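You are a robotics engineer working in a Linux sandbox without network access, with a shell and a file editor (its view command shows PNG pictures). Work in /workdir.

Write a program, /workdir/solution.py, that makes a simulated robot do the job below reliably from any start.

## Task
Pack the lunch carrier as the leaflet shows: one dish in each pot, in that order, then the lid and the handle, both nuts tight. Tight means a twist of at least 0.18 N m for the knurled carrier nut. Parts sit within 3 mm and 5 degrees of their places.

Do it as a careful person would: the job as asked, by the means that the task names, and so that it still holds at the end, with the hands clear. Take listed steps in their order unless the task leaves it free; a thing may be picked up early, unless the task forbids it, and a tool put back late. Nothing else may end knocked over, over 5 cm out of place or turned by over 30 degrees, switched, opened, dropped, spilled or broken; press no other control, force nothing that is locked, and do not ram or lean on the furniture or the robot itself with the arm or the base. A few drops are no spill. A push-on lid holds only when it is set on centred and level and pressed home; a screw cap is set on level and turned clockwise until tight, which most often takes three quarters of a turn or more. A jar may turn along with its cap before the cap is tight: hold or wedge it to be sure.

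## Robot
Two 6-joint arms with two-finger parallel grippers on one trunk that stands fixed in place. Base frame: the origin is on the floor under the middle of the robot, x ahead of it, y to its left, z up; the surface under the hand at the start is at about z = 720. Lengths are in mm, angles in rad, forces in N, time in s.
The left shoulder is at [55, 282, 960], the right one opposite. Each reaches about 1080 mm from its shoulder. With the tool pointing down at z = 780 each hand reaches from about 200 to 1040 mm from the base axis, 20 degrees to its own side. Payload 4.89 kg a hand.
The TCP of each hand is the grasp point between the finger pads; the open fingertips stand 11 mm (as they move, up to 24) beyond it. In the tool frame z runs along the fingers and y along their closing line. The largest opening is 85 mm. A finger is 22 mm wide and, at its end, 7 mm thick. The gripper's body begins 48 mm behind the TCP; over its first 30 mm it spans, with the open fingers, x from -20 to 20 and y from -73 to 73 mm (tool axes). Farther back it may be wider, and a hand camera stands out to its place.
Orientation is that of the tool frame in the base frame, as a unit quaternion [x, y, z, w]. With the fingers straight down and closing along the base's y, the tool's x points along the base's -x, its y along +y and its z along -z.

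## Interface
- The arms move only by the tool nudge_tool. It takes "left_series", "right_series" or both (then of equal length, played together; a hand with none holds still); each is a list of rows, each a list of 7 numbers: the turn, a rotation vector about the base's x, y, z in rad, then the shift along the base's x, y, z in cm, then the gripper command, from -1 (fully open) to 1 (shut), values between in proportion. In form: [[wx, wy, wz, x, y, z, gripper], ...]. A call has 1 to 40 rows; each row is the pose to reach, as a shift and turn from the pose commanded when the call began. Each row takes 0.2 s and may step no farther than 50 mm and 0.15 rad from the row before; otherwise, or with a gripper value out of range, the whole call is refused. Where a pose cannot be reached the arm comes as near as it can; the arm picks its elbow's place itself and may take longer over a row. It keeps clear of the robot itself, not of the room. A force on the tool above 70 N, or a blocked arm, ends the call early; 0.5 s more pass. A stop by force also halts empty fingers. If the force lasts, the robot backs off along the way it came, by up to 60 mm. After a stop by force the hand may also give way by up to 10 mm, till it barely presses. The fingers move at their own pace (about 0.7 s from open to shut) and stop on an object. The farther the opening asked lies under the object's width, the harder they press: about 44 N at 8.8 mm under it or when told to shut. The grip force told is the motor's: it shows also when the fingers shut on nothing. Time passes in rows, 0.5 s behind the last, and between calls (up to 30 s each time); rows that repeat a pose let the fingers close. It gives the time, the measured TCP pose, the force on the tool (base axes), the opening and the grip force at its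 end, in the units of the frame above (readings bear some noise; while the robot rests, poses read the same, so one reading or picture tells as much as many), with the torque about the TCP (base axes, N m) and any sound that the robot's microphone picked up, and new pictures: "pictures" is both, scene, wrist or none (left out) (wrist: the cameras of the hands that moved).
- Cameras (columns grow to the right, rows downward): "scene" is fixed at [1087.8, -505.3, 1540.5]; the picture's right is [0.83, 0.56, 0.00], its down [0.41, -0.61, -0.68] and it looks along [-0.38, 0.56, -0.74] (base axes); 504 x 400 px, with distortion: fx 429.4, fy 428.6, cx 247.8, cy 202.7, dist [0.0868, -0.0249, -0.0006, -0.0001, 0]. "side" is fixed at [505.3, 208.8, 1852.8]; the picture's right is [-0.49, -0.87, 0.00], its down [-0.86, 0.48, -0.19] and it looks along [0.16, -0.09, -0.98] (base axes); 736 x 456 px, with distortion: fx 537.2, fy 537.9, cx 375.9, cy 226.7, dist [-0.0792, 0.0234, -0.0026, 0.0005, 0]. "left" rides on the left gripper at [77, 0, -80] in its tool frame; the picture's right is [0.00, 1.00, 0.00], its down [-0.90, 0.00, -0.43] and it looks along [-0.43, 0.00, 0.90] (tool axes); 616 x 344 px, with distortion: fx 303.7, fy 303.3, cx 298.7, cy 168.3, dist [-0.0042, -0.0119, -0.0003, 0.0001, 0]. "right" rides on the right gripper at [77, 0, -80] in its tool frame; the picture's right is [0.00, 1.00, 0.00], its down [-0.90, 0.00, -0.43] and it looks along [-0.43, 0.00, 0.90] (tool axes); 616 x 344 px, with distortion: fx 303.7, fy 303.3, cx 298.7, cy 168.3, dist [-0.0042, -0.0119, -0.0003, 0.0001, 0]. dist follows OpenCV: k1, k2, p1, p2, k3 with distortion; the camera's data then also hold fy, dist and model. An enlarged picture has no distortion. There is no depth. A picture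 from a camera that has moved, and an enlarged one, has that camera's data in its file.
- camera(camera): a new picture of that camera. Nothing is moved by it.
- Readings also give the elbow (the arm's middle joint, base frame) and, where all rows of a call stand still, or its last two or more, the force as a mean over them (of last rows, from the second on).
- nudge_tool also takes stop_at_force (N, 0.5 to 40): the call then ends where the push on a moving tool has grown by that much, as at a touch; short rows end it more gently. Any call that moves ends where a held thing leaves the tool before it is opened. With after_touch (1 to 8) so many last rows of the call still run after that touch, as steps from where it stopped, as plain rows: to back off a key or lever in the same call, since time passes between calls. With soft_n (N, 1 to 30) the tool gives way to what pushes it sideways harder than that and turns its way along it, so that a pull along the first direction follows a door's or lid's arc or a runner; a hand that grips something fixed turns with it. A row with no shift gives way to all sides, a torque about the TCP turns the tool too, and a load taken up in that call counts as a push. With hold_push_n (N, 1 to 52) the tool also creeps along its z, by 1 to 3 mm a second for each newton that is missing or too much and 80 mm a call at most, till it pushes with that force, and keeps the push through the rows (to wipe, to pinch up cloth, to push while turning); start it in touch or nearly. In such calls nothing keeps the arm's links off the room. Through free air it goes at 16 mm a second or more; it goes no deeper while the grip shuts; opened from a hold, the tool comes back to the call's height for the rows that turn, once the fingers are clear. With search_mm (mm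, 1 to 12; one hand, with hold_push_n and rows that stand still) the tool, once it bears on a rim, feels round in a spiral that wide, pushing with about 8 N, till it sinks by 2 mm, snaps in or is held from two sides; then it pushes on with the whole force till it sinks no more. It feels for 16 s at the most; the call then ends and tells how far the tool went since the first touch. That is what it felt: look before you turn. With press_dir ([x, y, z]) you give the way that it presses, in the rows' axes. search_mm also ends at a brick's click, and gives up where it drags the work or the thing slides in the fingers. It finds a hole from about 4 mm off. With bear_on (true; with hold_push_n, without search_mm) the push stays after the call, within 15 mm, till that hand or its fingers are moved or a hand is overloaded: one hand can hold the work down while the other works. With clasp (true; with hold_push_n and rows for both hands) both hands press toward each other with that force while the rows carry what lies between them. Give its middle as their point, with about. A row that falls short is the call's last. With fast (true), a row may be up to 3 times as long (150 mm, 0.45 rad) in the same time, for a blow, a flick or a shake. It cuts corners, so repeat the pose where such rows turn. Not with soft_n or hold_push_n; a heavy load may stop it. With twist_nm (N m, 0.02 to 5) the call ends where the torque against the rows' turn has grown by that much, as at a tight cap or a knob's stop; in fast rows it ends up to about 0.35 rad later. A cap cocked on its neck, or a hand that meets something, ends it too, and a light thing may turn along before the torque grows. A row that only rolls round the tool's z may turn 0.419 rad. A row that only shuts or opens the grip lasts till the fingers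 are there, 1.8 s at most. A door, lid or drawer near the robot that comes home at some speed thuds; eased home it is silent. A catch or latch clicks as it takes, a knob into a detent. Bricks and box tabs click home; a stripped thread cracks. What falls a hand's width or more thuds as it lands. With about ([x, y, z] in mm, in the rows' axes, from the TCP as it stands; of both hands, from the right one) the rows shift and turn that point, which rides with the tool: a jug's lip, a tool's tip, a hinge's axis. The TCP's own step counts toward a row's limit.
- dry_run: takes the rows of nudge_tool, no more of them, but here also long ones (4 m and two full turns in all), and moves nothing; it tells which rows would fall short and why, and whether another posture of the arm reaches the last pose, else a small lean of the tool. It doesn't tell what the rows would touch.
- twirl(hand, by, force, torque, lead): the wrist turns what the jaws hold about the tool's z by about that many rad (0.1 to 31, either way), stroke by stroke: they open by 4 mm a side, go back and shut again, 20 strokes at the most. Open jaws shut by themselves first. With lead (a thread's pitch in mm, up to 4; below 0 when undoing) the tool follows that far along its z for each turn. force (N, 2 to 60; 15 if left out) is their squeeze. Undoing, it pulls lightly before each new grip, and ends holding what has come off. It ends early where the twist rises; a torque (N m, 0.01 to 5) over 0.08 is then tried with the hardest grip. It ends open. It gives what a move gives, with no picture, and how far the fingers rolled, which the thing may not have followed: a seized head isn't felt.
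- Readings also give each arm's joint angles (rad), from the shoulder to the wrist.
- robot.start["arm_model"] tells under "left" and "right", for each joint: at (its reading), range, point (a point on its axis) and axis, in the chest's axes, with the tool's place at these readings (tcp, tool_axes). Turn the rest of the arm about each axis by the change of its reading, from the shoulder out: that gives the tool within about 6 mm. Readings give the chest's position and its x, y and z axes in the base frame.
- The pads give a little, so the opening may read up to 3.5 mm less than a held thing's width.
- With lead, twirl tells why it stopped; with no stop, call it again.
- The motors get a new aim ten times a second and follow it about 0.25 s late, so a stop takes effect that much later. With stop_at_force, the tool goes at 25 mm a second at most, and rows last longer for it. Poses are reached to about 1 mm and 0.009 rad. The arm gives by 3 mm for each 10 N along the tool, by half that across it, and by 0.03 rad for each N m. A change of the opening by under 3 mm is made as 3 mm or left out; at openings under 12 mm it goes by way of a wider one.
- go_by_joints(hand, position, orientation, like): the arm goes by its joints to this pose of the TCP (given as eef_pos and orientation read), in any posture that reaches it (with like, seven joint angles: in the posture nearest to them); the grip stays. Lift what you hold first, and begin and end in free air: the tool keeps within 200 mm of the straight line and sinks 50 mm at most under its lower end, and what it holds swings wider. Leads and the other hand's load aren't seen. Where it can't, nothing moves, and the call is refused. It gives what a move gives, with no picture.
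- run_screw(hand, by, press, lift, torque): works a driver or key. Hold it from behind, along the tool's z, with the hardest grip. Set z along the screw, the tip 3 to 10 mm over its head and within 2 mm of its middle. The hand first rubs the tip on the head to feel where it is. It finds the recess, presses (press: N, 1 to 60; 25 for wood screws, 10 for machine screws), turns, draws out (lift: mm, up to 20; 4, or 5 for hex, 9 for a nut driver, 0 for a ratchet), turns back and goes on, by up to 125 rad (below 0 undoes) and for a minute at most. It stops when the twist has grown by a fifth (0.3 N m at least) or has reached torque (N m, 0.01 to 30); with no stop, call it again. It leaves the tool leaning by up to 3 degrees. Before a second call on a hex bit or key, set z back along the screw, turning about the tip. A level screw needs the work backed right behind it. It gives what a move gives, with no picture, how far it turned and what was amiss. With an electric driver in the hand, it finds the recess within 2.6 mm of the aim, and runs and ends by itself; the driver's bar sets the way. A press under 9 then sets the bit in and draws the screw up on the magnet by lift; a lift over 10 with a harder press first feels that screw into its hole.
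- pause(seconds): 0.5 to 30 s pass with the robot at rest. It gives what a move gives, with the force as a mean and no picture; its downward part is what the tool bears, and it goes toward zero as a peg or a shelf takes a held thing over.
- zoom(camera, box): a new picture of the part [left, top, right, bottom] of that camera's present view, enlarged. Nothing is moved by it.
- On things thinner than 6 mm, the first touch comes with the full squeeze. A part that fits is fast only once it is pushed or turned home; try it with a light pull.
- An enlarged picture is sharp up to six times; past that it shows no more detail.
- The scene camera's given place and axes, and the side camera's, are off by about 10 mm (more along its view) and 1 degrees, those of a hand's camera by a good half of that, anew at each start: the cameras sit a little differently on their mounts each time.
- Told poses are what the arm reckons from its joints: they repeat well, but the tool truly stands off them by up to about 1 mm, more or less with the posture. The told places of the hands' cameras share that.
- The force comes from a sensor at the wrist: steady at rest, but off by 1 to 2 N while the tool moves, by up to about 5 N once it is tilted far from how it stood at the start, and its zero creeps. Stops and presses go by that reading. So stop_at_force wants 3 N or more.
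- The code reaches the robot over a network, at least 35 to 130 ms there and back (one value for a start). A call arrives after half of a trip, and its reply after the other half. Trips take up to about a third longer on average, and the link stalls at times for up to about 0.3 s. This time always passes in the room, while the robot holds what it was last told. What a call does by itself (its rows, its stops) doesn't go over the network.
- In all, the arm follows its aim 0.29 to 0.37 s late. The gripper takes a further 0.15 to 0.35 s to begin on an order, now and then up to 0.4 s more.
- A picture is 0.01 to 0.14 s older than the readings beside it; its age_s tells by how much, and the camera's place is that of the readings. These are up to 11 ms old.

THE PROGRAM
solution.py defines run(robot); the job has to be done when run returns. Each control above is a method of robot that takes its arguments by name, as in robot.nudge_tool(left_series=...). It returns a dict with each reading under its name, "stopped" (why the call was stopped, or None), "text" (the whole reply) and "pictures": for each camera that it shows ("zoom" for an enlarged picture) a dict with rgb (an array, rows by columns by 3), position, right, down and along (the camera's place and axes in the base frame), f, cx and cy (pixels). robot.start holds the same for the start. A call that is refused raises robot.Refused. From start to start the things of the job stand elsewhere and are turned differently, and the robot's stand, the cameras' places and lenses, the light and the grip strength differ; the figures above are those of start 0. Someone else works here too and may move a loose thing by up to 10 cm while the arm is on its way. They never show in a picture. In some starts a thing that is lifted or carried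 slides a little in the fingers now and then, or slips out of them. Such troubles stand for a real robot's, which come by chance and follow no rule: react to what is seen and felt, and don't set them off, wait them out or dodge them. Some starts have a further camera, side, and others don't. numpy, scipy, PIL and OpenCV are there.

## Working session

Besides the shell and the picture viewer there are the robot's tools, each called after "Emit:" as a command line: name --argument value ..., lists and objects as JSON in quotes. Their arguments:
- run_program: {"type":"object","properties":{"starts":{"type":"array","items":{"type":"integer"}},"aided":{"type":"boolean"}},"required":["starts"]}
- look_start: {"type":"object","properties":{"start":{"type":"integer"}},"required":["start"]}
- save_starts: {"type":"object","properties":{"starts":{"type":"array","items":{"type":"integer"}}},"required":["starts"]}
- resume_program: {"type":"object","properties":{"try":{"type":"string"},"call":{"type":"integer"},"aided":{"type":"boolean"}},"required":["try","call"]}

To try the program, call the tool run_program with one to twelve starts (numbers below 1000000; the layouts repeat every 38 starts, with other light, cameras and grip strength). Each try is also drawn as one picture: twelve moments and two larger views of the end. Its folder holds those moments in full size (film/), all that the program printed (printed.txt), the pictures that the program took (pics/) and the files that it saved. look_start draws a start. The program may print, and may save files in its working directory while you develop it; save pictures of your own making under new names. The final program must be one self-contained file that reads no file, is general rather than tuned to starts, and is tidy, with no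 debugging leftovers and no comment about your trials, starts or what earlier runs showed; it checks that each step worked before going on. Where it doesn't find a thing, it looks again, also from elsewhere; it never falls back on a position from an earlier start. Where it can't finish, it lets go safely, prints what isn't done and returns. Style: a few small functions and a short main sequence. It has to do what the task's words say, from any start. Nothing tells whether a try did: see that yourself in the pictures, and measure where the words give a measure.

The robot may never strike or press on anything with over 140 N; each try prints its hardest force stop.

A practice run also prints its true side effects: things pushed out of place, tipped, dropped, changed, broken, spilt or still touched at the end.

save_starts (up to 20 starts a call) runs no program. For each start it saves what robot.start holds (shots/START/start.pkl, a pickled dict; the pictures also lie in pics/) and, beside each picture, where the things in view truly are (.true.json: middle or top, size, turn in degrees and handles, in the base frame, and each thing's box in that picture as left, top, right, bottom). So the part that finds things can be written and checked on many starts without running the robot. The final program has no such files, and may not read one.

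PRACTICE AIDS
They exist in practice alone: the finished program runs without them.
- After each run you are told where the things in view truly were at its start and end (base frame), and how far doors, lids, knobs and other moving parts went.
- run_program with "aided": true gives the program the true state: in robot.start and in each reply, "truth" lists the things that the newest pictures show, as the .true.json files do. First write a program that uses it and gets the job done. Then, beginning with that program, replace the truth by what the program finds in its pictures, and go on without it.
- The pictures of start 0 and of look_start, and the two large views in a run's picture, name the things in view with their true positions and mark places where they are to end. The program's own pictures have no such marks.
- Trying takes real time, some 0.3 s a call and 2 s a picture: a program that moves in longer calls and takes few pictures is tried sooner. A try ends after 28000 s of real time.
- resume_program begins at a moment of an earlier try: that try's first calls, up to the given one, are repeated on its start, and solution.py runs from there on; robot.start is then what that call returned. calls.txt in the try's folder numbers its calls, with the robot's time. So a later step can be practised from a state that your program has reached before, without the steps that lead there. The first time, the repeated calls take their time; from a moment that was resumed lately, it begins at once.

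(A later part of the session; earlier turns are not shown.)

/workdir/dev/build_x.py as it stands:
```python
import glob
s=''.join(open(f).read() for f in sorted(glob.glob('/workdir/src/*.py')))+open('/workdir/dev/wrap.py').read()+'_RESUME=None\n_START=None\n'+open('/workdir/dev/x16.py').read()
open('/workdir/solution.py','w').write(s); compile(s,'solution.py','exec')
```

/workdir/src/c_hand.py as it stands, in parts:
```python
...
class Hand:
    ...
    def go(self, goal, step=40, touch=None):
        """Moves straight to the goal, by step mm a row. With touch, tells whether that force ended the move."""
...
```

Emit:
run_program --starts '[238,241,256,242,257,258,262,264,240,191,196,208]' --aided true

```text
start 238: the program ran to its end; ended at 933 s after 540 calls; force stops 0; side effects: none; picture: runs/046_start238/film.png
truly, at the start (base frame, mm): lunch carrier frame middle [755.0, -7.0, 816.0], turned -90.0 degrees; carrier pot middle [790.0, 169.0, 749.0], turned 98.0 degrees; thick corn cake middle [757.0, -195.0, 740.0], turned -47.0 degrees; carrier pot middle [633.0, 168.0, 749.0], turned -90.0 degrees; pork patty middle [594.0, -317.0, 744.0], turned 29.0 degrees; carrier pot middle [786.0, 443.0, 747.0], turned 177.0 degrees; green sauce tub middle [677.0, -345.0, 745.0], turned 160.0 degrees; carrier pot middle [618.0, 413.0, 749.0], turned 103.0 degrees; little caramel flan middle [571.0, -418.0, 740.0], turned 21.0 degrees; carrier lid middle [633.0, -172.0, 744.0], turned -90.0 degrees; carrier handle middle [620.0, -7.0, 760.0], turned -90.0 degrees; knurled carrier nut middle [836.0, -261.0, 738.0], turned -17.0 degrees; knurled carrier nut middle [787.0, -126.0, 738.0], turned -98.0 degrees; green serving mat middle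 [705.0, -352.0, 732.0], turned -90.0 degrees; lunch board middle [705.0, -7.0, 725.0], turned -90.0 degrees
truly, at the end (base frame, mm): lunch carrier frame middle [755.0, -7.0, 816.0], turned -90.0 degrees; carrier pot middle [790.0, 169.0, 749.0], turned 98.0 degrees; thick corn cake middle [758.0, -196.0, 740.0], turned -48.0 degrees; carrier pot middle [633.0, 168.0, 749.0], turned -90.0 degrees; pork patty middle [594.0, -318.0, 743.0], turned 29.0 degrees; carrier pot middle [755.0, -6.0, 755.0], turned 90.0 degrees; green sauce tub middle [692.0, -330.0, 745.0], turned 155.0 degrees; carrier pot middle [618.0, 413.0, 749.0], turned 103.0 degrees; little caramel flan middle [571.0, -419.0, 740.0], turned 22.0 degrees; carrier lid middle [633.0, -172.0, 744.0], turned -90.0 degrees; carrier handle middle [843.0, -287.0, 739.0], turned 177.0 degrees; knurled carrier nut middle [865.0, -271.0, 735.0], turned -134.0 degrees; knurled carrier nut middle [787.0, -126.0, 738.0], turned -98.0 degrees; green serving mat middle [712.0, -343.0, 732.0], turned -93.0 degrees
[99] wall 594
[113] Trying again: the pot slipped out of the fingers.
[266] DENTS corn cake 2.68@49.2 2.36@49.6 2.66@49.6 2.52@49.6
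[343] DENTS flan 2.50@48.0 2.10@48.4 2.34@47.6 1.90@48.4
[367] WEDGE 52.5 tilt 0.15 w 52.0 table 0.64 air 0.08
[403] WEDGE 52.0 tilt 0.13 w 52.0 table 2.72 air 1.32 after 1.66 sag -0.2
[442] WEDGE 51.5 tilt 0.12 w 50.8 stop3@5.7 f0.5 table 1.18 air 1.42 after 1.28 sag -0.8
[473]   lies handle [613.  28. 742.] tilt 1.63
[496]   lies handle [ 837. -257.  740.] tilt 1.56
[508] handle crashed: row 1 steps farther than a row can; nothing moved
Traceback (most recent call last):
  File "solution.py", line 1499, in _trial
    try: f()
         ~^^
  File "solution.py", line 1569, in <lambda>
    _trial('handle', table, lambda: _drop(table, table.handle, 0.5))
                                    ~~~~~^^^^^^^^^^^^^^^^^^^^^^^^^^
  File "solution.py", line 1562, in _drop
    _again(table, part, fix, 8); print('RECOVERED', part.kind.name)
    ~~~~~~^^^^^^^^^^^^^^^^^^^^^
  File "solution.py", line 1508, in _again
    if f(0.7 * max(i - 2, 0)): return
       ~^^^^^^^^^^^^^^^^^^^^^
  File "solution.py", line 1561, in fix
    restage(table, part, d)
    ~~~~~~~^^^^^^^^^^^^^^^^
  File "solution.py", line 1146, in restage
    set_down(hand, part, end)
    ~~~~~~~~^^^^^^^^^^^^^^^^^
  File "solution.py", line 1074, in set_down
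    hand.travel(raised(goal, LIFT))
    ~~~~~~~~~~~^^^^^^^^^^^^^^^^^^^^
  File "solution.py", line 709, in travel
    self.go(self.aloft(T))
    ~~~~~~~^^^^^^^^^^^^^^^
  File "solution.py", line 684, in go
    stopped = self.play(steps + steps[-1:], **({'stop_at_force': touch} if touch else {}))
  File "solution.py", line 651, in play
    reply = self.robot.nudge_tool(**{self.side + '_series': rows}, **guard)
  File "solution.py", line 1380, in call
    r = getattr(s._r, n)(**kw); _S['calls'] += 1; _S['clock'] = r.get('clock', _S['clock']); _S['last'] = r
Refused: row 1 steps farther than a row can; nothing moved

[538]   lies nut [ 868. -272.  727.] tilt 0.57
[538] RECOVERED nut
[539] END 933 s

start 241: the program ran to its end; ended at 1504 s after 739 calls; force stops 0; side effects: carrier handle on the floor; picture: runs/046_start241/film.png
truly, at the start (base frame, mm): lunch carrier frame middle [790.0, -76.0, 816.0], turned -90.0 degrees; carrier pot middle [870.0, 212.0, 749.0], turned 175.0 degrees; thick corn cake middle [782.0, -449.0, 744.0], turned -163.0 degrees; carrier pot middle [640.0, 152.0, 749.0], turned -124.0 degrees; pork patty middle [605.0, -382.0, 741.0], turned -175.0 degrees; carrier pot middle [838.0, 374.0, 747.0], turned 179.0 degrees; green sauce tub middle [796.0, -217.0, 741.0], turned 20.0 degrees; carrier pot middle [619.0, 354.0, 749.0], turned 44.0 degrees; little caramel flan middle [771.0, -340.0, 744.0], turned -77.0 degrees; carrier lid middle [669.0, -241.0, 744.0], turned -90.0 degrees; carrier handle middle [649.0, -41.0, 760.0], turned -77.0 degrees; knurled carrier nut middle [923.0, 10.0, 728.0], turned -36.0 degrees; knurled carrier nut middle [871.0, -301.0, 738.0], turned 142.0 degrees; green serving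 mat middle [741.0, -421.0, 732.0], turned -90.0 degrees; lunch board middle [740.0, -76.0, 725.0], turned -90.0 degrees
truly, at the end (base frame, mm): lunch carrier frame middle [790.0, -76.0, 816.0], turned -90.0 degrees; carrier pot middle [870.0, 212.0, 749.0], turned 175.0 degrees; thick corn cake middle [783.0, -448.0, 744.0], turned -162.0 degrees; carrier pot middle [640.0, 152.0, 749.0], turned -124.0 degrees; pork patty middle [606.0, -381.0, 741.0], turned -177.0 degrees; carrier pot middle [790.0, -76.0, 755.0], turned 90.0 degrees; green sauce tub middle [796.0, -217.0, 741.0], turned 20.0 degrees; carrier pot middle [619.0, 354.0, 749.0], turned 44.0 degrees; little caramel flan middle [771.0, -340.0, 744.0], turned -77.0 degrees; carrier lid middle [669.0, -241.0, 744.0], turned -90.0 degrees; carrier handle middle [399.0, -439.0, 10.0], turned -110.0 degrees; knurled carrier nut middle [923.0, 10.0, 728.0], turned -36.0 degrees; knurled carrier nut middle [1202.0, -429.0, 735.0], turned 18.0 degrees
[110] wall 543
[122] Trying again: the fingers missed the pot.
[174] Trying again: the pot was not where it had been.
[327] DENTS corn cake 2.08@50.0 1.86@50.0 1.78@49.6 1.44@50.0
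[404] DENTS flan 1.98@48.0 1.80@48.9 1.72@48.4 1.96@48.0
[428] WEDGE 52.5 tilt 0.00 w 52.4 table 0.24 air 0.00
[454] WEDGE 52.0 tilt 0.00 w 51.7 table 0.52 air 0.08
[481] WEDGE 51.5 tilt 0.00 w 51.7 table 0.84 air 0.04
[611] handle ended: the handle is not to be found
[738] nut ended: the nut is not to be found
[739] END 1504 s

start 256: the program ran to its end; ended at 1179 s after 625 calls; force stops 0; side effects: carrier handle on the floor; picture: runs/046_start256/film.png
truly, at the start (base frame, mm): lunch carrier frame middle [846.0, -5.0, 816.0], turned -90.0 degrees; carrier pot middle [888.0, 201.0, 749.0], turned 2.0 degrees; thick corn cake middle [895.0, -297.0, 744.0], turned 98.0 degrees; carrier pot middle [723.0, 169.0, 749.0], turned -90.0 degrees; pork patty middle [842.0, -415.0, 745.0], turned 142.0 degrees; carrier pot middle [871.0, 442.0, 748.0], turned -175.0 degrees; green sauce tub middle [834.0, -137.0, 741.0], turned 7.0 degrees; carrier pot middle [722.0, 349.0, 749.0], turned -90.0 degrees; little caramel flan middle [749.0, -450.0, 739.0], turned 119.0 degrees; carrier lid middle [726.0, -171.0, 744.0], turned -90.0 degrees; carrier handle middle [711.0, -6.0, 760.0], turned -90.0 degrees; knurled carrier nut middle [973.0, -202.0, 728.0], turned -109.0 degrees; knurled carrier nut middle [962.0, -256.0, 728.0], turned 34.0 degrees; lunch board middle [796.0, -5.0, 725.0], turned -90.0 degrees; green serving mat middle [799.0, -350.0, 732.0], turned -90.0 degrees
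truly, at the end (base frame, mm): lunch carrier frame middle [846.0, -5.0, 816.0], turned -90.0 degrees; carrier pot middle [888.0, 201.0, 749.0], turned 2.0 degrees; thick corn cake middle [895.0, -298.0, 744.0], turned 98.0 degrees; carrier pot middle [723.0, 169.0, 749.0], turned -90.0 degrees; pork patty middle [842.0, -415.0, 745.0], turned 142.0 degrees; carrier pot middle [871.0, 443.0, 748.0], turned -175.0 degrees; green sauce tub middle [834.0, -137.0, 741.0], turned 7.0 degrees; carrier pot middle [722.0, 349.0, 749.0], turned -90.0 degrees; little caramel flan middle [748.0, -451.0, 738.0], turned 120.0 degrees; carrier lid middle [726.0, -171.0, 744.0], turned -90.0 degrees; carrier handle middle [622.0, -237.0, 10.0], turned 117.0 degrees; knurled carrier nut middle [973.0, -202.0, 728.0], turned -109.0 degrees; knurled carrier nut middle [707.0, 2.0, 743.0], turned -1.0 degrees
[106] wall 594
[106] Trying again: no way to grasp the pot.
[115] Trying again: no way to grasp the pot.
[125] Trying again: no way to grasp the pot.
[135] Trying again: no way to grasp the pot.
[145] Trying again: no way to grasp the pot.
[155] Trying again: no way to grasp the pot.
[165] Trying again: no way to grasp the pot.
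[175] Trying again: no way to grasp the pot.
[185] Trying again: no way to grasp the pot.
[195] Trying again: no way to grasp the pot.
[205] Trying again: no way to grasp the pot.
[215] Trying again: no way to grasp the pot.
[215] pot ended: the pot could not be put in its place
[290] DENTS corn cake 1.32@50.1 1.98@49.2 2.18@49.2 2.58@48.3
[350] DENTS flan 2.28@48.0 2.92@47.1 2.86@46.8 skip
[374] WEDGE 52.5 tilt 0.00 w 52.5 table 0.40 air 0.10
[409] WEDGE 52.0 tilt 0.00 w 51.6 table 0.72 air 1.00 after 0.06
[436] WEDGE 51.5 tilt 0.00 w 51.6 table 0.46 air 0.08
[531] handle ended: the handle is not to be found
[547] again: the nut slipped out of the fingers
[594] again: the nut was not where it had been
[598]   lies nut [ 879. -219.  745.] tilt 3.07
[624]   lies nut [708.  -7. 740.] tilt 1.57
[624] RECOVERED nut
[625] END 1179 s

start 242: the program ran to its end; ended at 785 s after 478 calls; force stops 0; side effects: carrier handle on the floor; picture: runs/046_start242/film.png
truly, at the start (base frame, mm): lunch carrier frame middle [842.0, -2.0, 816.0], turned -89.0 degrees; carrier pot middle [945.0, 171.0, 747.0], turned -178.0 degrees; thick corn cake middle [831.0, -175.0, 740.0], turned 92.0 degrees; carrier pot middle [777.0, 225.0, 749.0], turned -99.0 degrees; pork patty middle [784.0, -310.0, 745.0], turned 129.0 degrees; carrier pot middle [914.0, 416.0, 749.0], turned -82.0 degrees; green sauce tub middle [660.0, -426.0, 741.0], turned -151.0 degrees; carrier pot middle [734.0, 419.0, 749.0], turned -87.0 degrees; little caramel flan middle [680.0, -314.0, 742.0], turned 29.0 degrees; carrier lid middle [722.0, -168.0, 744.0], turned -89.0 degrees; carrier handle middle [683.0, 6.0, 756.0], turned 158.0 degrees; knurled carrier nut middle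 [924.0, -271.0, 738.0], turned -33.0 degrees; knurled carrier nut middle [930.0, -204.0, 738.0], turned -166.0 degrees; lunch board middle [792.0, -2.0, 725.0], turned -89.0 degrees; green serving mat middle [797.0, -347.0, 732.0], turned -89.0 degrees
truly, at the end (base frame, mm): lunch carrier frame middle [842.0, -2.0, 816.0], turned -89.0 degrees; carrier pot middle [946.0, 171.0, 747.0], turned -178.0 degrees; thick corn cake middle [832.0, -175.0, 740.0], turned 90.0 degrees; carrier pot middle [777.0, 225.0, 749.0], turned -99.0 degrees; pork patty middle [784.0, -311.0, 745.0], turned 129.0 degrees; carrier pot middle [914.0, 416.0, 749.0], turned -82.0 degrees; green sauce tub middle [660.0, -426.0, 741.0], turned -151.0 degrees; carrier pot middle [842.0, -2.0, 755.0], turned -89.0 degrees; little caramel flan middle [681.0, -316.0, 742.0], turned 28.0 degrees; carrier lid middle [722.0, -168.0, 744.0], turned -89.0 degrees; carrier handle middle [37.0, -986.0, 10.0], turned 79.0 degrees; knurled carrier nut middle [921.0, -280.0, 738.0], turned -47.0 degrees; knurled carrier nut middle [930.0, -204.0, 738.0], turned -166.0 degrees
[104] wall 594
[218] DENTS corn cake 2.70@49.6 2.68@49.2 2.36@49.6 2.16@49.6
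[295] DENTS flan 1.80@48.4 2.70@47.6 2.24@48.8 2.64@48.0
[319] WEDGE 52.5 tilt 0.00 w 52.4 table 0.52 air 0.06
[345] WEDGE 52.0 tilt 0.00 w 51.2 table 0.68 air 0.10
[382] WEDGE 51.5 tilt 0.00 w 51.2 table 1.04 air 1.04 after 1.04 sag -0.9
[453] handle ended: the handle is not to be found
[477]   lies nut [ 920. -280.  731.] tilt 0.00
[477] RECOVERED nut
[478] END 785 s

start 257: the program ran to its end; ended at 1189 s after 574 calls; force stops 0; side effects: carrier cake broken; picture: runs/046_start257/film.png
truly, at the start (base frame, mm): lunch carrier frame middle [755.0, -7.0, 816.0], turned -90.0 degrees; carrier pot middle [777.0, 168.0, 749.0], turned -90.0 degrees; thick corn cake middle [820.0, -280.0, 742.0], turned 122.0 degrees; carrier pot middle [633.0, 168.0, 749.0], turned -90.0 degrees; pork patty middle [551.0, -375.0, 738.0], turned -92.0 degrees; carrier pot middle [811.0, 392.0, 749.0], turned -80.0 degrees; green sauce tub middle [671.0, -319.0, 745.0], turned 139.0 degrees; carrier pot middle [570.0, 377.0, 749.0], turned -104.0 degrees; little caramel flan middle [759.0, -431.0, 744.0], turned -15.0 degrees; carrier lid middle [633.0, -172.0, 744.0], turned -90.0 degrees; carrier handle middle [620.0, -7.0, 760.0], turned -90.0 degrees; knurled carrier nut middle [830.0, -191.0, 738.0], turned 78.0 degrees; knurled carrier nut middle [869.0, 43.0, 728.0], turned -118.0 degrees; green serving mat middle [705.0, -352.0, 732.0], turned -90.0 degrees; lunch board middle [705.0, -7.0, 725.0], turned -90.0 degrees
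truly, at the end (base frame, mm): lunch carrier frame middle [753.0, -7.0, 816.0], turned -90.0 degrees; carrier pot middle [775.0, 168.0, 749.0], turned -90.0 degrees; thick corn cake middle [818.0, -278.0, 742.0], turned 117.0 degrees; carrier pot middle [631.0, 168.0, 749.0], turned -90.0 degrees; pork patty middle [549.0, -374.0, 738.0], turned -91.0 degrees; carrier pot middle [753.0, -7.0, 755.0], turned 90.0 degrees; green sauce tub middle [670.0, -319.0, 745.0], turned 140.0 degrees; carrier pot middle [567.0, 377.0, 749.0], turned -103.0 degrees; little caramel flan middle [759.0, -430.0, 744.0], turned -15.0 degrees; carrier lid middle [632.0, -172.0, 744.0], turned -90.0 degrees; carrier handle middle [814.0, 365.0, 739.0], turned 180.0 degrees; knurled carrier nut middle [830.0, -194.0, 738.0], turned 62.0 degrees; knurled carrier nut middle [869.0, 43.0, 728.0], turned -118.0 degrees; green serving mat middle [704.0, -352.0, 732.0], turned -90.0 degrees
[100] wall 594
[214] DENTS corn cake 0.34@49.7 2.92@48.9 0.08@50.7 1.50@49.7
[291] DENTS flan 2.68@46.8 2.80@47.3 1.36@48.4 2.60@47.3
[315] WEDGE 52.5 tilt 0.35 w 52.5 table 0.06 air 0.04
[341] WEDGE 52.0 tilt 0.35 w 51.5 table 0.84 air 0.10
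[380] WEDGE 51.5 tilt 0.36 w 51.5 stop3@4.2 f0.5 table 1.38 air 1.86 after 1.68 sag -0.4
[431] again: the handle was not where it had been
[435]   lies handle [624. -27. 744.] tilt 1.66
[459]   lies handle [810. 290. 750.] tilt 1.76
[466] again: the handle has shifted
[472]   lies handle [810. 290. 744.] tilt 1.67
[479] again: the handle has shifted
[485]   lies handle [810. 290. 745.] tilt 1.67
[507]   lies handle [809. 287. 740.] tilt 1.57
[529]   lies handle [811. 396. 738.] tilt 1.56
[541] handle crashed: row 1 steps farther than a row can; nothing moved
Traceback (most recent call last):
  File "solution.py", line 1499, in _trial
    try: f()
         ~^^
  File "solution.py", line 1569, in <lambda>
    _trial('handle', table, lambda: _drop(table, table.handle, 0.5))
                                    ~~~~~^^^^^^^^^^^^^^^^^^^^^^^^^^
  File "solution.py", line 1562, in _drop
    _again(table, part, fix, 8); print('RECOVERED', part.kind.name)
    ~~~~~~^^^^^^^^^^^^^^^^^^^^^
  File "solution.py", line 1508, in _again
    if f(0.7 * max(i - 2, 0)): return
       ~^^^^^^^^^^^^^^^^^^^^^
  File "solution.py", line 1561, in fix
    restage(table, part, d)
    ~~~~~~~^^^^^^^^^^^^^^^^
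  File "solution.py", line 1146, in restage
    set_down(hand, part, end)
    ~~~~~~~~^^^^^^^^^^^^^^^^^
  File "solution.py", line 1074, in set_down
    hand.travel(raised(goal, LIFT))
    ~~~~~~~~~~~^^^^^^^^^^^^^^^^^^^^
  File "solution.py", line 709, in travel
    self.go(self.aloft(T))
    ~~~~~~~^^^^^^^^^^^^^^^
  File "solution.py", line 684, in go
    stopped = self.play(steps + steps[-1:], **({'stop_at_force': touch} if touch else {}))
  File "solution.py", line 651, in play
    reply = self.robot.nudge_tool(**{self.side + '_series': rows}, **guard)
  File "solution.py", line 1380, in call
    r = getattr(s._r, n)(**kw); _S['calls'] += 1; _S['clock'] = r.get('clock', _S['clock']); _S['last'] = r
Refused: row 1 steps farther than a row can; nothing moved

[572]   lies nut [ 829. -193.  730.] tilt 0.00
[572] RECOVERED nut
[573] END 1189 s

start 258: the program ran to its end; ended at 992 s after 545 calls; force stops 0; side effects: none; picture: runs/046_start258/film.png
truly, at the start (base frame, mm): lunch carrier frame middle [860.0, -9.0, 816.0], turned -93.0 degrees; carrier pot middle [915.0, 163.0, 749.0], turned -13.0 degrees; thick corn cake middle [839.0, -289.0, 744.0], turned -134.0 degrees; carrier pot middle [746.0, 172.0, 749.0], turned -93.0 degrees; pork patty middle [822.0, -458.0, 738.0], turned 20.0 degrees; carrier pot middle [925.0, 416.0, 749.0], turned 90.0 degrees; green sauce tub middle [750.0, -290.0, 745.0], turned 7.0 degrees; carrier pot middle [755.0, 352.0, 749.0], turned -93.0 degrees; little caramel flan middle [708.0, -379.0, 744.0], turned 56.0 degrees; carrier lid middle [730.0, -168.0, 744.0], turned -93.0 degrees; carrier handle middle [725.0, -2.0, 760.0], turned -93.0 degrees; knurled carrier nut middle [912.0, -204.0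, 738.0], turned 25.0 degrees; knurled carrier nut middle [914.0, -147.0, 738.0], turned 100.0 degrees; green serving mat middle [793.0, -351.0, 732.0], turned -93.0 degrees; lunch board middle [810.0, -6.0, 725.0], turned -93.0 degrees
truly, at the end (base frame, mm): lunch carrier frame middle [860.0, -9.0, 816.0], turned -93.0 degrees; carrier pot middle [915.0, 163.0, 749.0], turned -13.0 degrees; thick corn cake middle [841.0, -286.0, 744.0], turned -135.0 degrees; carrier pot middle [746.0, 172.0, 749.0], turned -93.0 degrees; pork patty middle [824.0, -455.0, 739.0], turned 19.0 degrees; carrier pot middle [861.0, -9.0, 755.0], turned 87.0 degrees; green sauce tub middle [750.0, -288.0, 745.0], turned 7.0 degrees; carrier pot middle [755.0, 352.0, 749.0], turned -93.0 degrees; little caramel flan middle [711.0, -377.0, 744.0], turned 56.0 degrees; carrier lid middle [730.0, -168.0, 744.0], turned -93.0 degrees; carrier handle middle [800.0, -9.0, 740.0], turned -90.0 degrees; knurled carrier nut middle [721.0, 5.0, 743.0], turned 179.0 degrees; knurled carrier nut middle [914.0, -147.0, 738.0], turned 100.0 degrees
[98] wall 591
[209] DENTS corn cake 0.10@49.6 3.08@48.1 0.06@50.0 0.06@49.6
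[286] DENTS flan 2.60@47.1 2.84@47.1 2.02@48.1 1.84@48.1
[319] WEDGE 52.5 tilt 0.44 w 52.4 table 1.14 air 0.40 after 0.04
[355] WEDGE 52.0 tilt 0.49 w 51.7 table 1.12 air 1.16 after 1.36 sag -0.1
[394] WEDGE 51.5 tilt 0.48 w 50.7 stop3@4.7 f0.4 table 1.54 air 1.56 after 1.70 sag -0.3
[445] again: the handle was not where it had been
[449]   lies handle [832.  -8. 741.] tilt 1.61
[462] handle crashed: row 1 steps farther than a row can; nothing moved
Traceback (most recent call last):
  File "solution.py", line 1499, in _trial
    try: f()
         ~^^
  File "solution.py", line 1569, in <lambda>
    _trial('handle', table, lambda: _drop(table, table.handle, 0.5))
                                    ~~~~~^^^^^^^^^^^^^^^^^^^^^^^^^^
  File "solution.py", line 1562, in _drop
    _again(table, part, fix, 8); print('RECOVERED', part.kind.name)
    ~~~~~~^^^^^^^^^^^^^^^^^^^^^
  File "solution.py", line 1508, in _again
    if f(0.7 * max(i - 2, 0)): return
       ~^^^^^^^^^^^^^^^^^^^^^
  File "solution.py", line 1561, in fix
    restage(table, part, d)
    ~~~~~~~^^^^^^^^^^^^^^^^
  File "solution.py", line 1146, in restage
    set_down(hand, part, end)
    ~~~~~~~~^^^^^^^^^^^^^^^^^
  File "solution.py", line 1074, in set_down
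    hand.travel(raised(goal, LIFT))
    ~~~~~~~~~~~^^^^^^^^^^^^^^^^^^^^
  File "solution.py", line 709, in travel
    self.go(self.aloft(T))
    ~~~~~~~^^^^^^^^^^^^^^^
  File "solution.py", line 684, in go
    stopped = self.play(steps + steps[-1:], **({'stop_at_force': touch} if touch else {}))
  File "solution.py", line 651, in play
    reply = self.robot.nudge_tool(**{self.side + '_series': rows}, **guard)
  File "solution.py", line 1380, in call
    r = getattr(s._r, n)(**kw); _S['calls'] += 1; _S['clock'] = r.get('clock', _S['clock']); _S['last'] = r
Refused: row 1 steps farther than a row can; nothing moved

[513] again: the nut was not where it had been
[517]   lies nut [ 982. -115.  737.] tilt 3.07
[543]   lies nut [722.  -3. 741.] tilt 1.58
[543] RECOVERED nut
[544] END 992 s

start 262: the program ran to its end; ended at 1676 s after 772 calls; force stops 0; side effects: none; picture: runs/046_start262/film.png
truly, at the start (base frame, mm): lunch carrier frame middle [813.0, 102.0, 816.0], turned -88.0 degrees; carrier pot middle [829.0, 278.0, 749.0], turned -88.0 degrees; thick corn cake middle [823.0, -198.0, 744.0], turned -88.0 degrees; carrier pot middle [654.0, 294.0, 749.0], turned -140.0 degrees; pork patty middle [647.0, -354.0, 738.0], turned 169.0 degrees; carrier pot middle [880.0, 511.0, 749.0], turned -14.0 degrees; green sauce tub middle [616.0, -207.0, 737.0], turned 96.0 degrees; carrier pot middle [670.0, 505.0, 749.0], turned -94.0 degrees; little caramel flan middle [718.0, -210.0, 744.0], turned 67.0 degrees; carrier lid middle [697.0, -67.0, 744.0], turned -88.0 degrees; carrier handle middle [678.0, 98.0, 760.0], turned -88.0 degrees; knurled carrier nut middle [882.0, -93.0, 738.0], turned 22.0 degrees; knurled carrier nut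 middle [841.0, -10.0, 738.0], turned 103.0 degrees; green serving mat middle [774.0, -244.0, 732.0], turned -88.0 degrees; lunch board middle [763.0, 101.0, 725.0], turned -88.0 degrees
truly, at the end (base frame, mm): lunch carrier frame middle [813.0, 102.0, 816.0], turned -88.0 degrees; carrier pot middle [829.0, 278.0, 749.0], turned -88.0 degrees; thick corn cake middle [823.0, -198.0, 744.0], turned -89.0 degrees; carrier pot middle [654.0, 294.0, 749.0], turned -140.0 degrees; pork patty middle [648.0, -356.0, 737.0], turned 170.0 degrees; carrier pot middle [813.0, 102.0, 755.0], turned -88.0 degrees; green sauce tub middle [615.0, -207.0, 737.0], turned 96.0 degrees; carrier pot middle [670.0, 505.0, 749.0], turned -94.0 degrees; little caramel flan middle [718.0, -211.0, 744.0], turned 67.0 degrees; carrier lid middle [697.0, -67.0, 744.0], turned -88.0 degrees; carrier handle middle [569.0, 135.0, 727.0], turned -123.0 degrees; knurled carrier nut middle [928.0, -22.0, 728.0], turned -8.0 degrees; knurled carrier nut middle [841.0, -10.0, 738.0], turned 103.0 degrees
[149] wall 693
[262] DENTS corn cake 1.72@49.9 2.10@49.5 1.84@49.5 2.04@49.1
[339] DENTS flan 1.60@48.0 1.90@48.0 1.76@48.0 1.56@48.0
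[363] WEDGE 52.5 tilt 0.39 w 52.6 table 0.42 air 0.22
[389] WEDGE 52.0 tilt 0.42 w 51.5 table 0.42 air 0.04
[430] WEDGE 51.5 tilt 0.39 w 50.7 stop3@7.0 f0.6 stop4@5.5 f0.8 table 2.38 air 2.00 after 2.06 sag -0.2
[528] again: the handle was not where it had been
[574] again: the handle was not where it had been
[642] again: the handle was not where it had been
[723] handle ended: the handle is not to be found
[767] again: the nut was not where it had been
[771]   lies nut [928. -21. 720.] tilt 0.00
[771] RECOVERED nut
[772] END 1676 s

start 264: the program ran to its end; ended at 1252 s after 673 calls; force stops 0; side effects: carrier handle on the floor; carrier handle was dropped, not set down; carrier patty was dropped, not set down; picture: runs/046_start264/film.png
truly, at the start (base frame, mm): lunch carrier frame middle [800.0, 118.0, 816.0], turned -89.0 degrees; carrier pot middle [818.0, 293.0, 749.0], turned -89.0 degrees; thick corn cake middle [730.0, -335.0, 738.0], turned -171.0 degrees; carrier pot middle [674.0, 289.0, 749.0], turned -89.0 degrees; pork patty middle [730.0, -249.0, 745.0], turned -92.0 degrees; carrier pot middle [826.0, 537.0, 749.0], turned 51.0 degrees; green sauce tub middle [796.0, -155.0, 745.0], turned -15.0 degrees; carrier pot middle [618.0, 497.0, 749.0], turned 109.0 degrees; little caramel flan middle [641.0, -270.0, 742.0], turned -95.0 degrees; carrier lid middle [682.0, -50.0, 744.0], turned -89.0 degrees; carrier handle middle [665.0, 114.0, 760.0], turned -89.0 degrees; knurled carrier nut middle [841.0, -30.0, 738.0], turned -110.0 degrees; knurled carrier nut middle [865.0, -94.0, 738.0], turned -147.0 degrees; green serving mat middle [759.0, -229.0, 732.0], turned -89.0 degrees; lunch board middle [750.0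, 116.0, 725.0], turned -89.0 degrees
truly, at the end (base frame, mm): lunch carrier frame middle [800.0, 118.0, 816.0], turned -89.0 degrees; carrier pot middle [818.0, 293.0, 749.0], turned -89.0 degrees; thick corn cake middle [730.0, -338.0, 737.0], turned -173.0 degrees; carrier pot middle [674.0, 289.0, 749.0], turned -89.0 degrees; pork patty middle [731.0, -246.0, 745.0], turned -99.0 degrees; carrier pot middle [799.0, 117.0, 755.0], turned -89.0 degrees; green sauce tub middle [797.0, -153.0, 745.0], turned -15.0 degrees; carrier pot middle [618.0, 497.0, 749.0], turned 109.0 degrees; little caramel flan middle [640.0, -268.0, 740.0], turned -89.0 degrees; carrier lid middle [682.0, -50.0, 744.0], turned -89.0 degrees; carrier handle middle [155.0, -249.0, 27.0], turned 95.0 degrees; knurled carrier nut middle [841.0, -30.0, 738.0], turned -110.0 degrees; knurled carrier nut middle [666.0, 122.0, 743.0], turned -180.0 degrees
[114] wall 690
[228] DENTS corn cake 1.88@49.2 0.78@49.5 2.02@49.5 1.48@49.5
[305] DENTS flan 2.38@47.9 0.80@48.5 1.20@48.5 0.16@47.2
[329] WEDGE 52.5 tilt 0.00 w 52.5 table 0.54 air 0.08
[364] WEDGE 52.0 tilt 0.00 w 51.2 table 0.92 air 0.94 after 0.04
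[403] WEDGE 51.5 tilt 0.00 w 51.2 stop3@4.1 f0.5 table 1.24 air 1.50 after 1.42 sag -0.7
[481] handle ended: the handle is not to be found
[499] again: the right arm fell short
[523] again: the right arm fell short
[547] again: the right arm fell short
[569] again: the fingers missed the nut
[596] again: the nut was not where it had been
[642] again: the nut was not where it had been
[646]   lies nut [883.  -9. 744.] tilt 1.68
[672]   lies nut [667. 129. 740.] tilt 1.57
[672] RECOVERED nut
[673] END 1252 s

start 240: the program ran to its end; ended at 848 s after 495 calls; force stops 0; side effects: carrier sauce on the floor; picture: runs/046_start240/film.png
truly, at the start (base frame, mm): lunch carrier frame middle [794.0, -33.0, 816.0], turned -90.0 degrees; carrier pot middle [816.0, 143.0, 749.0], turned -90.0 degrees; thick corn cake middle [797.0, -367.0, 744.0], turned 3.0 degrees; carrier pot middle [672.0, 142.0, 749.0], turned -90.0 degrees; pork patty middle [715.0, -436.0, 745.0], turned 82.0 degrees; carrier pot middle [854.0, 386.0, 749.0], turned 47.0 degrees; green sauce tub middle [589.0, -38.0, 738.0], turned -98.0 degrees; carrier pot middle [662.0, 417.0, 747.0], turned 78.0 degrees; little caramel flan middle [615.0, -368.0, 740.0], turned -142.0 degrees; carrier lid middle [714.0, -236.0, 744.0], turned -164.0 degrees; carrier handle middle [659.0, -33.0, 760.0], turned -90.0 degrees; knurled carrier nut middle [927.0, -169.0, 728.0], turned 165.0 degrees; knurled carrier nut middle [883.0, -272.0, 738.0], turned -30.0 degrees; green serving mat middle [745.0, -378.0, 732.0], turned -90.0 degrees; lunch board middle [744.0, -33.0, 725.0], turned -90.0 degrees
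truly, at the end (base frame, mm): lunch carrier frame middle [794.0, -33.0, 816.0], turned -90.0 degrees; carrier pot middle [816.0, 143.0, 749.0], turned -90.0 degrees; thick corn cake middle [797.0, -367.0, 744.0], turned 2.0 degrees; carrier pot middle [672.0, 142.0, 749.0], turned -90.0 degrees; pork patty middle [716.0, -436.0, 745.0], turned 83.0 degrees; carrier pot middle [854.0, 386.0, 749.0], turned 47.0 degrees; green sauce tub middle [326.0, -107.0, 22.0], turned 141.0 degrees; carrier pot middle [794.0, -33.0, 755.0], turned -90.0 degrees; little caramel flan middle [616.0, -368.0, 740.0], turned -143.0 degrees; carrier lid middle [714.0, -236.0, 744.0], turned -164.0 degrees; carrier handle middle [883.0, -266.0, 738.0], turned 173.0 degrees; knurled carrier nut middle [927.0, -169.0, 728.0], turned 165.0 degrees; knurled carrier nut middle [881.0, -218.0, 738.0], turned 31.0 degrees
[107] wall 594
[222] DENTS corn cake 2.62@50.0 2.56@50.0 0.92@50.4 2.86@49.3
[299] DENTS flan 2.56@47.9 2.42@47.9 2.24@47.9 2.42@47.5
[323] WEDGE 52.5 tilt 0.00 w 51.8 table 0.66 air 0.00
[351] WEDGE 52.0 tilt 0.00 w 51.1 stop3@4.5 f0.1 table 1.02 air 0.08
[392] WEDGE 51.5 tilt 0.00 w 51.1 stop3@4.5 f0.3 stop4@4.4 f0.7 table 1.82 air 1.46 after 1.42 sag -0.3
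[423]   lies handle [686. -20. 745.] tilt 1.65
[446]   lies handle [ 879. -271.  725.] tilt 0.09
[446] RECOVERED handle
[490] again: the nut was not where it had been
[494]   lies nut [ 889. -215.  727.] tilt 0.81
[494] RECOVERED nut
[495] END 848 s

start 191: the program ran to its end; ended at 1272 s after 642 calls; force stops 0; side effects: carrier handle on the floor; picture: runs/046_start191/film.png
truly, at the start (base frame, mm): lunch carrier frame middle [790.0, -1.0, 816.0], turned -89.0 degrees; carrier pot middle [865.0, 224.0, 749.0], turned 30.0 degrees; thick corn cake middle [612.0, -414.0, 740.0], turned 150.0 degrees; carrier pot middle [634.0, 165.0, 749.0], turned 0.0 degrees; pork patty middle [745.0, -406.0, 745.0], turned -107.0 degrees; carrier pot middle [822.0, 445.0, 748.0], turned 146.0 degrees; green sauce tub middle [807.0, -286.0, 745.0], turned 99.0 degrees; carrier pot middle [660.0, 351.0, 749.0], turned -89.0 degrees; little caramel flan middle [728.0, -312.0, 744.0], turned -79.0 degrees; carrier lid middle [672.0, -168.0, 744.0], turned -89.0 degrees; carrier handle middle [655.0, -4.0, 760.0], turned -89.0 degrees; knurled carrier nut middle [893.0, 76.0, 730.0], turned -137.0 degrees; knurled carrier nut middle [853.0, -123.0, 738.0], turned 88.0 degrees; green serving mat middle [748.0, -347.0, 732.0], turned -89.0 degrees; lunch board middle [740.0, -2.0, 725.0], turned -89.0 degrees
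truly, at the end (base frame, mm): lunch carrier frame middle [790.0, -1.0, 816.0], turned -89.0 degrees; carrier pot middle [865.0, 224.0, 749.0], turned 30.0 degrees; thick corn cake middle [613.0, -415.0, 740.0], turned 150.0 degrees; carrier pot middle [634.0, 165.0, 749.0], turned 0.0 degrees; pork patty middle [746.0, -407.0, 745.0], turned -106.0 degrees; carrier pot middle [791.0, -1.0, 755.0], turned -89.0 degrees; green sauce tub middle [807.0, -286.0, 745.0], turned 99.0 degrees; carrier pot middle [660.0, 351.0, 749.0], turned -89.0 degrees; little caramel flan middle [730.0, -314.0, 744.0], turned -80.0 degrees; carrier lid middle [672.0, -168.0, 744.0], turned -89.0 degrees; carrier handle middle [327.0, -232.0, 10.0], turned -40.0 degrees; knurled carrier nut middle [893.0, 76.0, 730.0], turned -137.0 degrees; knurled carrier nut middle [653.0, -5.0, 738.0], turned -7.0 degrees
[97] wall 594
[238] DENTS corn cake 2.06@49.3 1.88@49.6 2.00@49.3 2.22@49.6
[315] DENTS flan 1.94@47.7 1.40@48.3 1.84@48.0 1.82@47.7
[339] WEDGE 52.5 tilt 0.00 w 52.0 table 0.44 air 0.10
[365] WEDGE 52.0 tilt 0.00 w 52.0 table 0.94 air 0.06
[404] WEDGE 51.5 tilt 0.00 w 51.2 stop3@5.4 f1.2 table 1.14 air 1.20 after 1.50 sag -0.4
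[541] handle ended: the handle is not to be found
[585] again: the nut was not where it had been
[589]   lies nut [872. -75. 745.] tilt 3.09
[616]   lies nut [646.  79. 743.] tilt 1.57
[641]   lies nut [654.  -5. 729.] tilt 0.00
[641] RECOVERED nut
[642] END 1272 s

start 196: the program ran to its end; ended at 1142 s after 589 calls; force stops 0; side effects: none; picture: runs/046_start196/film.png
truly, at the start (base frame, mm): lunch carrier frame middle [855.0, -7.0, 816.0], turned -90.0 degrees; carrier pot middle [877.0, 168.0, 749.0], turned -90.0 degrees; thick corn cake middle [685.0, -342.0, 742.0], turned -64.0 degrees; carrier pot middle [733.0, 168.0, 749.0], turned -90.0 degrees; pork patty middle [849.0, -455.0, 739.0], turned -83.0 degrees; carrier pot middle [920.0, 373.0, 749.0], turned -46.0 degrees; green sauce tub middle [858.0, -175.0, 741.0], turned -128.0 degrees; carrier pot middle [720.0, 441.0, 748.0], turned 30.0 degrees; little caramel flan middle [745.0, -433.0, 744.0], turned -162.0 degrees; carrier lid middle [733.0, -172.0, 744.0], turned -90.0 degrees; carrier handle middle [720.0, -7.0, 760.0], turned -90.0 degrees; knurled carrier nut middle [874.0, -246.0, 738.0], turned 55.0 degrees; knurled carrier nut middle [931.0, -273.0, 738.0], turned -29.0 degrees; green serving mat middle [805.0, -352.0, 732.0], turned -90.0 degrees; lunch board middle [805.0, -7.0, 725.0], turned -90.0 degrees
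truly, at the end (base frame, mm): lunch carrier frame middle [855.0, -7.0, 816.0], turned -90.0 degrees; carrier pot middle [877.0, 168.0, 749.0], turned -90.0 degrees; thick corn cake middle [686.0, -344.0, 742.0], turned -64.0 degrees; carrier pot middle [733.0, 168.0, 749.0], turned -90.0 degrees; pork patty middle [850.0, -453.0, 739.0], turned -82.0 degrees; carrier pot middle [920.0, 373.0, 749.0], turned -46.0 degrees; green sauce tub middle [858.0, -175.0, 741.0], turned -128.0 degrees; carrier pot middle [855.0, -7.0, 755.0], turned -91.0 degrees; little caramel flan middle [747.0, -432.0, 744.0], turned -163.0 degrees; carrier lid middle [733.0, -172.0, 744.0], turned -90.0 degrees; carrier handle middle [800.0, -3.0, 755.0], turned -93.0 degrees; knurled carrier nut middle [874.0, -246.0, 738.0], turned 55.0 degrees; knurled carrier nut middle [716.0, 1.0, 743.0], turned 0.0 degrees
[98] wall 594
[212] DENTS corn cake 1.14@50.1 2.40@49.2 2.10@48.9 2.00@49.2
[289] DENTS flan 1.96@47.7 1.14@48.0 1.78@47.1 2.10@46.8
[313] WEDGE 52.5 tilt 0.51 w 52.5 table 0.66 air 0.24
[339] WEDGE 52.0 tilt 0.54 w 51.6 table 0.68 air 0.22
[375] WEDGE 51.5 tilt 0.53 w 51.6 table 1.06 air 0.76 after 0.04
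[398] again: the left arm fell short
[514] handle ended: the handle is not to be found
[558] again: the nut was not where it had been
[562]   lies nut [ 940. -237.  746.] tilt 3.08
[588]   lies nut [718.  -7. 742.] tilt 1.58
[588] RECOVERED nut
[589] END 1142 s

start 208: the program ran to its end; ended at 1321 s after 686 calls; force stops 0; side effects: none; picture: runs/046_start208/film.png
truly, at the start (base frame, mm): lunch carrier frame middle [755.0, 43.0, 816.0], turned -90.0 degrees; carrier pot middle [777.0, 218.0, 749.0], turned -90.0 degrees; thick corn cake middle [749.0, -243.0, 744.0], turned 142.0 degrees; carrier pot middle [627.0, 270.0, 749.0], turned 79.0 degrees; pork patty middle [755.0, -347.0, 745.0], turned -90.0 degrees; carrier pot middle [841.0, 415.0, 749.0], turned 116.0 degrees; green sauce tub middle [599.0, -244.0, 744.0], turned -171.0 degrees; carrier pot middle [603.0, 495.0, 747.0], turned -124.0 degrees; little caramel flan middle [628.0, -365.0, 744.0], turned -104.0 degrees; carrier lid middle [633.0, -122.0, 744.0], turned -90.0 degrees; carrier handle middle [620.0, 43.0, 760.0], turned -90.0 degrees; knurled carrier nut middle [859.0, -130.0, 732.0], turned -13.0 degrees; knurled carrier nut middle [781.0, -85.0, 738.0], turned 81.0 degrees; green serving mat middle [705.0, -302.0, 732.0], turned -90.0 degrees; lunch board middle [705.0, 43.0, 725.0], turned -90.0 degrees
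truly, at the end (base frame, mm): 
[99] wall 645
[213] DENTS corn cake 2.30@49.9 2.12@49.9 1.74@49.7 1.80@49.9
[291] DENTS flan 1.46@48.7 1.56@48.5 1.90@48.0 1.84@48.0
[329] WEDGE 52.5 tilt 0.00 w 51.6 stop3@12.4 f0.0 stop4@12.2 f0.2 table 1.38 air 1.16 after 1.28 sag -0.6
[366] WEDGE 52.0 tilt 0.00 w 51.1 stop3@4.3 f0.0 table 0.94 air 0.86 after 0.12
[405] WEDGE 51.5 tilt 0.00 w 51.1 stop3@12.1 f0.1 table 1.36 air 1.44 after 1.44 sag -1.0
[521] handle ended: the handle is not to be found
[566] again: the nut was not where it had been
[570]   lies nut [ 990. -162.  736.] tilt 3.07
[580] again: the fingers met something beside the nut
[587]   lies nut [ 990. -162.  737.] tilt 3.08
[597] again: the fingers met something beside the nut
[604]   lies nut [ 990. -162.  736.] tilt 3.07
[614] again: the fingers met something beside the nut
[621]   lies nut [ 990. -162.  737.] tilt 3.07
[631] again: the fingers met something beside the nut
[638]   lies nut [ 990. -162.  736.] tilt 3.07
[648] again: the fingers met something beside the nut
[655]   lies nut [ 991. -162.  736.] tilt 3.07
[665] again: the fingers met something beside the nut
[672]   lies nut [ 990. -162.  737.] tilt 3.07
[682] again: the fingers met something beside the nut
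[682] nut ended: ran out of tries
[686] END 1321 s
```

```bash
cd /workdir
awk '/PACK pork/{f=1} f{print; if(++n>16) exit}' runs/045_start242/log.txt | cut -c1-230; echo; awk '/===== pot/{f=1} f{print; if(++n>26) exit}' runs/046_start241/log.txt | cut -c1-200
```

```text
[ 320   515 p101] PACK pork patty
[ 320   515 p101] PLAN pork patty 1 ('right', array([ 0. , -0.1, -0. ]), array([ 0.06, -0.08,  0.7 ])) 1.6s
[ 325   526 p103]  see pot right match 0.85 [851.3   7.1 769.3] yaw 84.9 tilt 0.0 0.1s
[ 325   526 p103]    carrier 0.84 [851.3   7.3 729.8] yaw -95.4 tilt 0.0
[ 329   531 p105]  see pork patty right match 1.00 [ 783.8 -310.1  734.4] yaw -5.1 tilt 0.0 0.0s
[ 333   536 p106]  see pork patty right match 1.00 [ 783.9 -310.1  734.1] yaw 0.3 tilt 0.0 0.1s
[ 351   570 p106]    stop right stopped in row 14 (right hand): the force on the tool change [782.2, -310.0, 761.5] [0.3, 1.3, 0.7] 51.2 []
[ 352   571 p106]    stop right stopped in row 4 (right hand): the held thing left the tool; [782.2, -310.2, 774.1] [0.3, 1.2, -0.1] 50.8 []
[ 367   592 p106]    pinch pork patty opening 49.9 width 50.0 forces [1.28 0.1  0.04] short -0.2 calls 32
[ 367   592 p106] >>> Trying again: the fingers got no hold on the pork patty.
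[ 375   605 p108]  see pot left match 0.86 [852.3   7.8 769.3] yaw 85.3 tilt 0.0 0.1s
[ 375   605 p108]    carrier 0.84 [852.4   8.1 729.4] yaw -94.8 tilt 0.0
[ 380   615 p110]  see pork patty right match 0.71 [ 785.  -309.3  734. ] yaw 131.6 tilt 0.0 0.6s
[ 380   615 p110] PLAN pork patty 1 ('right', array([-0.03, -0.1 , -0.26]), array([ 0.08, -0.06,  0.96])) 1.3s
[ 384   620 p112]  see pot right match 0.87 [851.1   6.8 769.7] yaw 84.9 tilt 0.0 0.2s
[ 384   620 p112]    carrier 0.85 [851.1   7.  730. ] yaw -95.3 tilt 0.0
[ 388   626 p114]  see pork patty right match 0.72 [ 785.1 -309.6  733.9] yaw -9.8 tilt 0.0 0.6s

[ 110   197 p47] ===== pot
[ 110   197 p47] PACK pot
[ 110   197 p47] PLAN pot 1 None 0.0s
[ 110   197 p47] PLAN pot 8 ('left', array([-0.05,  0.27, -0.49]), array([ 0.13,  0.27, -0.45])) 0.8s
[ 115   207 p49]  see pot left match 0.82 [837.4 371.4 727.2] yaw 178.9 tilt 10.7 ERR [-0.5  0.9 -1.4] yaw -0.1 tilt -0.3 0.2s
[ 119   213 p50]  see pot left match 0.83 [837.4 371.3 727.3] yaw 178.8 tilt 10.7 ERR [-0.5  0.8 -1.3] yaw -0.2 tilt -0.3 0.3s
[ 122   219 p50] >>> Trying again: the fingers missed the pot.
[ 131   235 p52]  see frame right match 0.93 [790.3 -74.2 729.7] yaw -89.4 tilt 0.0 ERR [ 0.3  1.8 -0.6] yaw 0.6 tilt 0.0 0.1s
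[ 136   244 p54]  see pot left match 0.29 [835.3 396.5 732.9] yaw 94.2 tilt 12.4 ERR [-61.6 -53.6  12.1] yaw -74.8 tilt 12.4 12.1s
[ 140   260 p56]  see pot left match 0.27 [865.5 407.9 727.5] yaw -49.8 tilt 0.0 ERR [-30.5 -46.1   7.2] yaw -38.8 tilt 0.0 11.2s
[ 145   279 p58]  see pot right match 0.20 [790.6 -73.9 733.9] yaw -90.0 tilt 0.0 ERR [ 150.6 -225.9    3.6] yaw 34.0 tilt 0.0 12.7s
[ 161   313 p65]  see pot right match 0.42 [1037.7  -39.3  729.7] yaw -51.8 tilt 11.6 ERR [ 164.  -251.5   -1. ] yaw -46.8 tilt 11.6 11.0s
[ 165   328 p67]  see pot right match 0.39 [1021.5 -125.5  737.6] yaw -144.2 tilt 7.7 ERR [ 149.4 -336.     7.1] yaw 40.8 tilt 7.7 11.3s
[ 170   348 p69]  see pot left match 0.42 [1057.2   93.7  726.4] yaw -61.5 tilt 12.2 ERR [ 183.3 -118.    -4.4] yaw -56.5 tilt 12.2 12.3s
[ 174   364 p71]  see pot left match 0.86 [895.6 454.6 718.2] yaw -11.1 tilt 0.0 ERR [-0.4  0.6 -2.1] yaw -0.1 tilt 0.0 1.0s
[ 174   364 p71] >>> Trying again: the pot was not where it had been.
[ 179   374 p73]  see frame right match 0.94 [790.3 -73.8 729.7] yaw -89.6 tilt 0.0 ERR [ 0.3  2.2 -0.6] yaw 0.4 tilt 0.0 0.2s
[ 184   383 p75]  see pot left match 0.84 [895.6 454.3 718.4] yaw -11.1 tilt 0.0 ERR [-0.4  0.3 -1.9] yaw -0.1 tilt 0.0 0.2s
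[ 184   383 p75] PLAN pot 1 None 0.0s
[ 184   383 p75] PLAN pot 8 ('left', array([ 0.39, -0.46,  0.71]), array([-0.47,  0.37, -2.24])) 0.3s
[ 188   387 p77]  see pot left match 0.86 [895.4 454.2 718.7] yaw 168.9 tilt 0.0 ERR [-0.6  0.2 -1.6] yaw -0.1 tilt 0.0 0.2s
[ 192   394 p78]  see pot left match 0.80 [895.6 454.3 718.5] yaw 169.0 tilt 0.0 ERR [-0.4  0.3 -1.8] yaw -0.0 tilt 0.0 0.4s
[ 202   419 p78]    stop left stopped in row 8 (left hand): the force on the tool changed  [794.8, 108.1, 772.7] [2.1, -1.2, 1.2] 5.2 []
[ 202   419 p78]    release pot [829.95  68.59 728.71] gf 44.4
[ 210   433 p80]  see frame left match 0.91 [790.  -75.2 727.9] yaw -89.6 tilt 0.0 ERR [-0.   0.8 -2.3] yaw 0.4 tilt 0.0 0.2s
[ 214   437 p82]  see pot left match 0.88 [831.7  72.1 728.5] yaw 3.0 tilt 0.0 ERR [-1.3  0.1 -1.8] yaw -0.0 tilt 0.0 1.0s
[ 214   437 p82] PLAN pot 1 ('left', array([ 0.01,  0.1 , -0.15]), array([-0.1 ,  0.02,  1.38])) 0.5s
```

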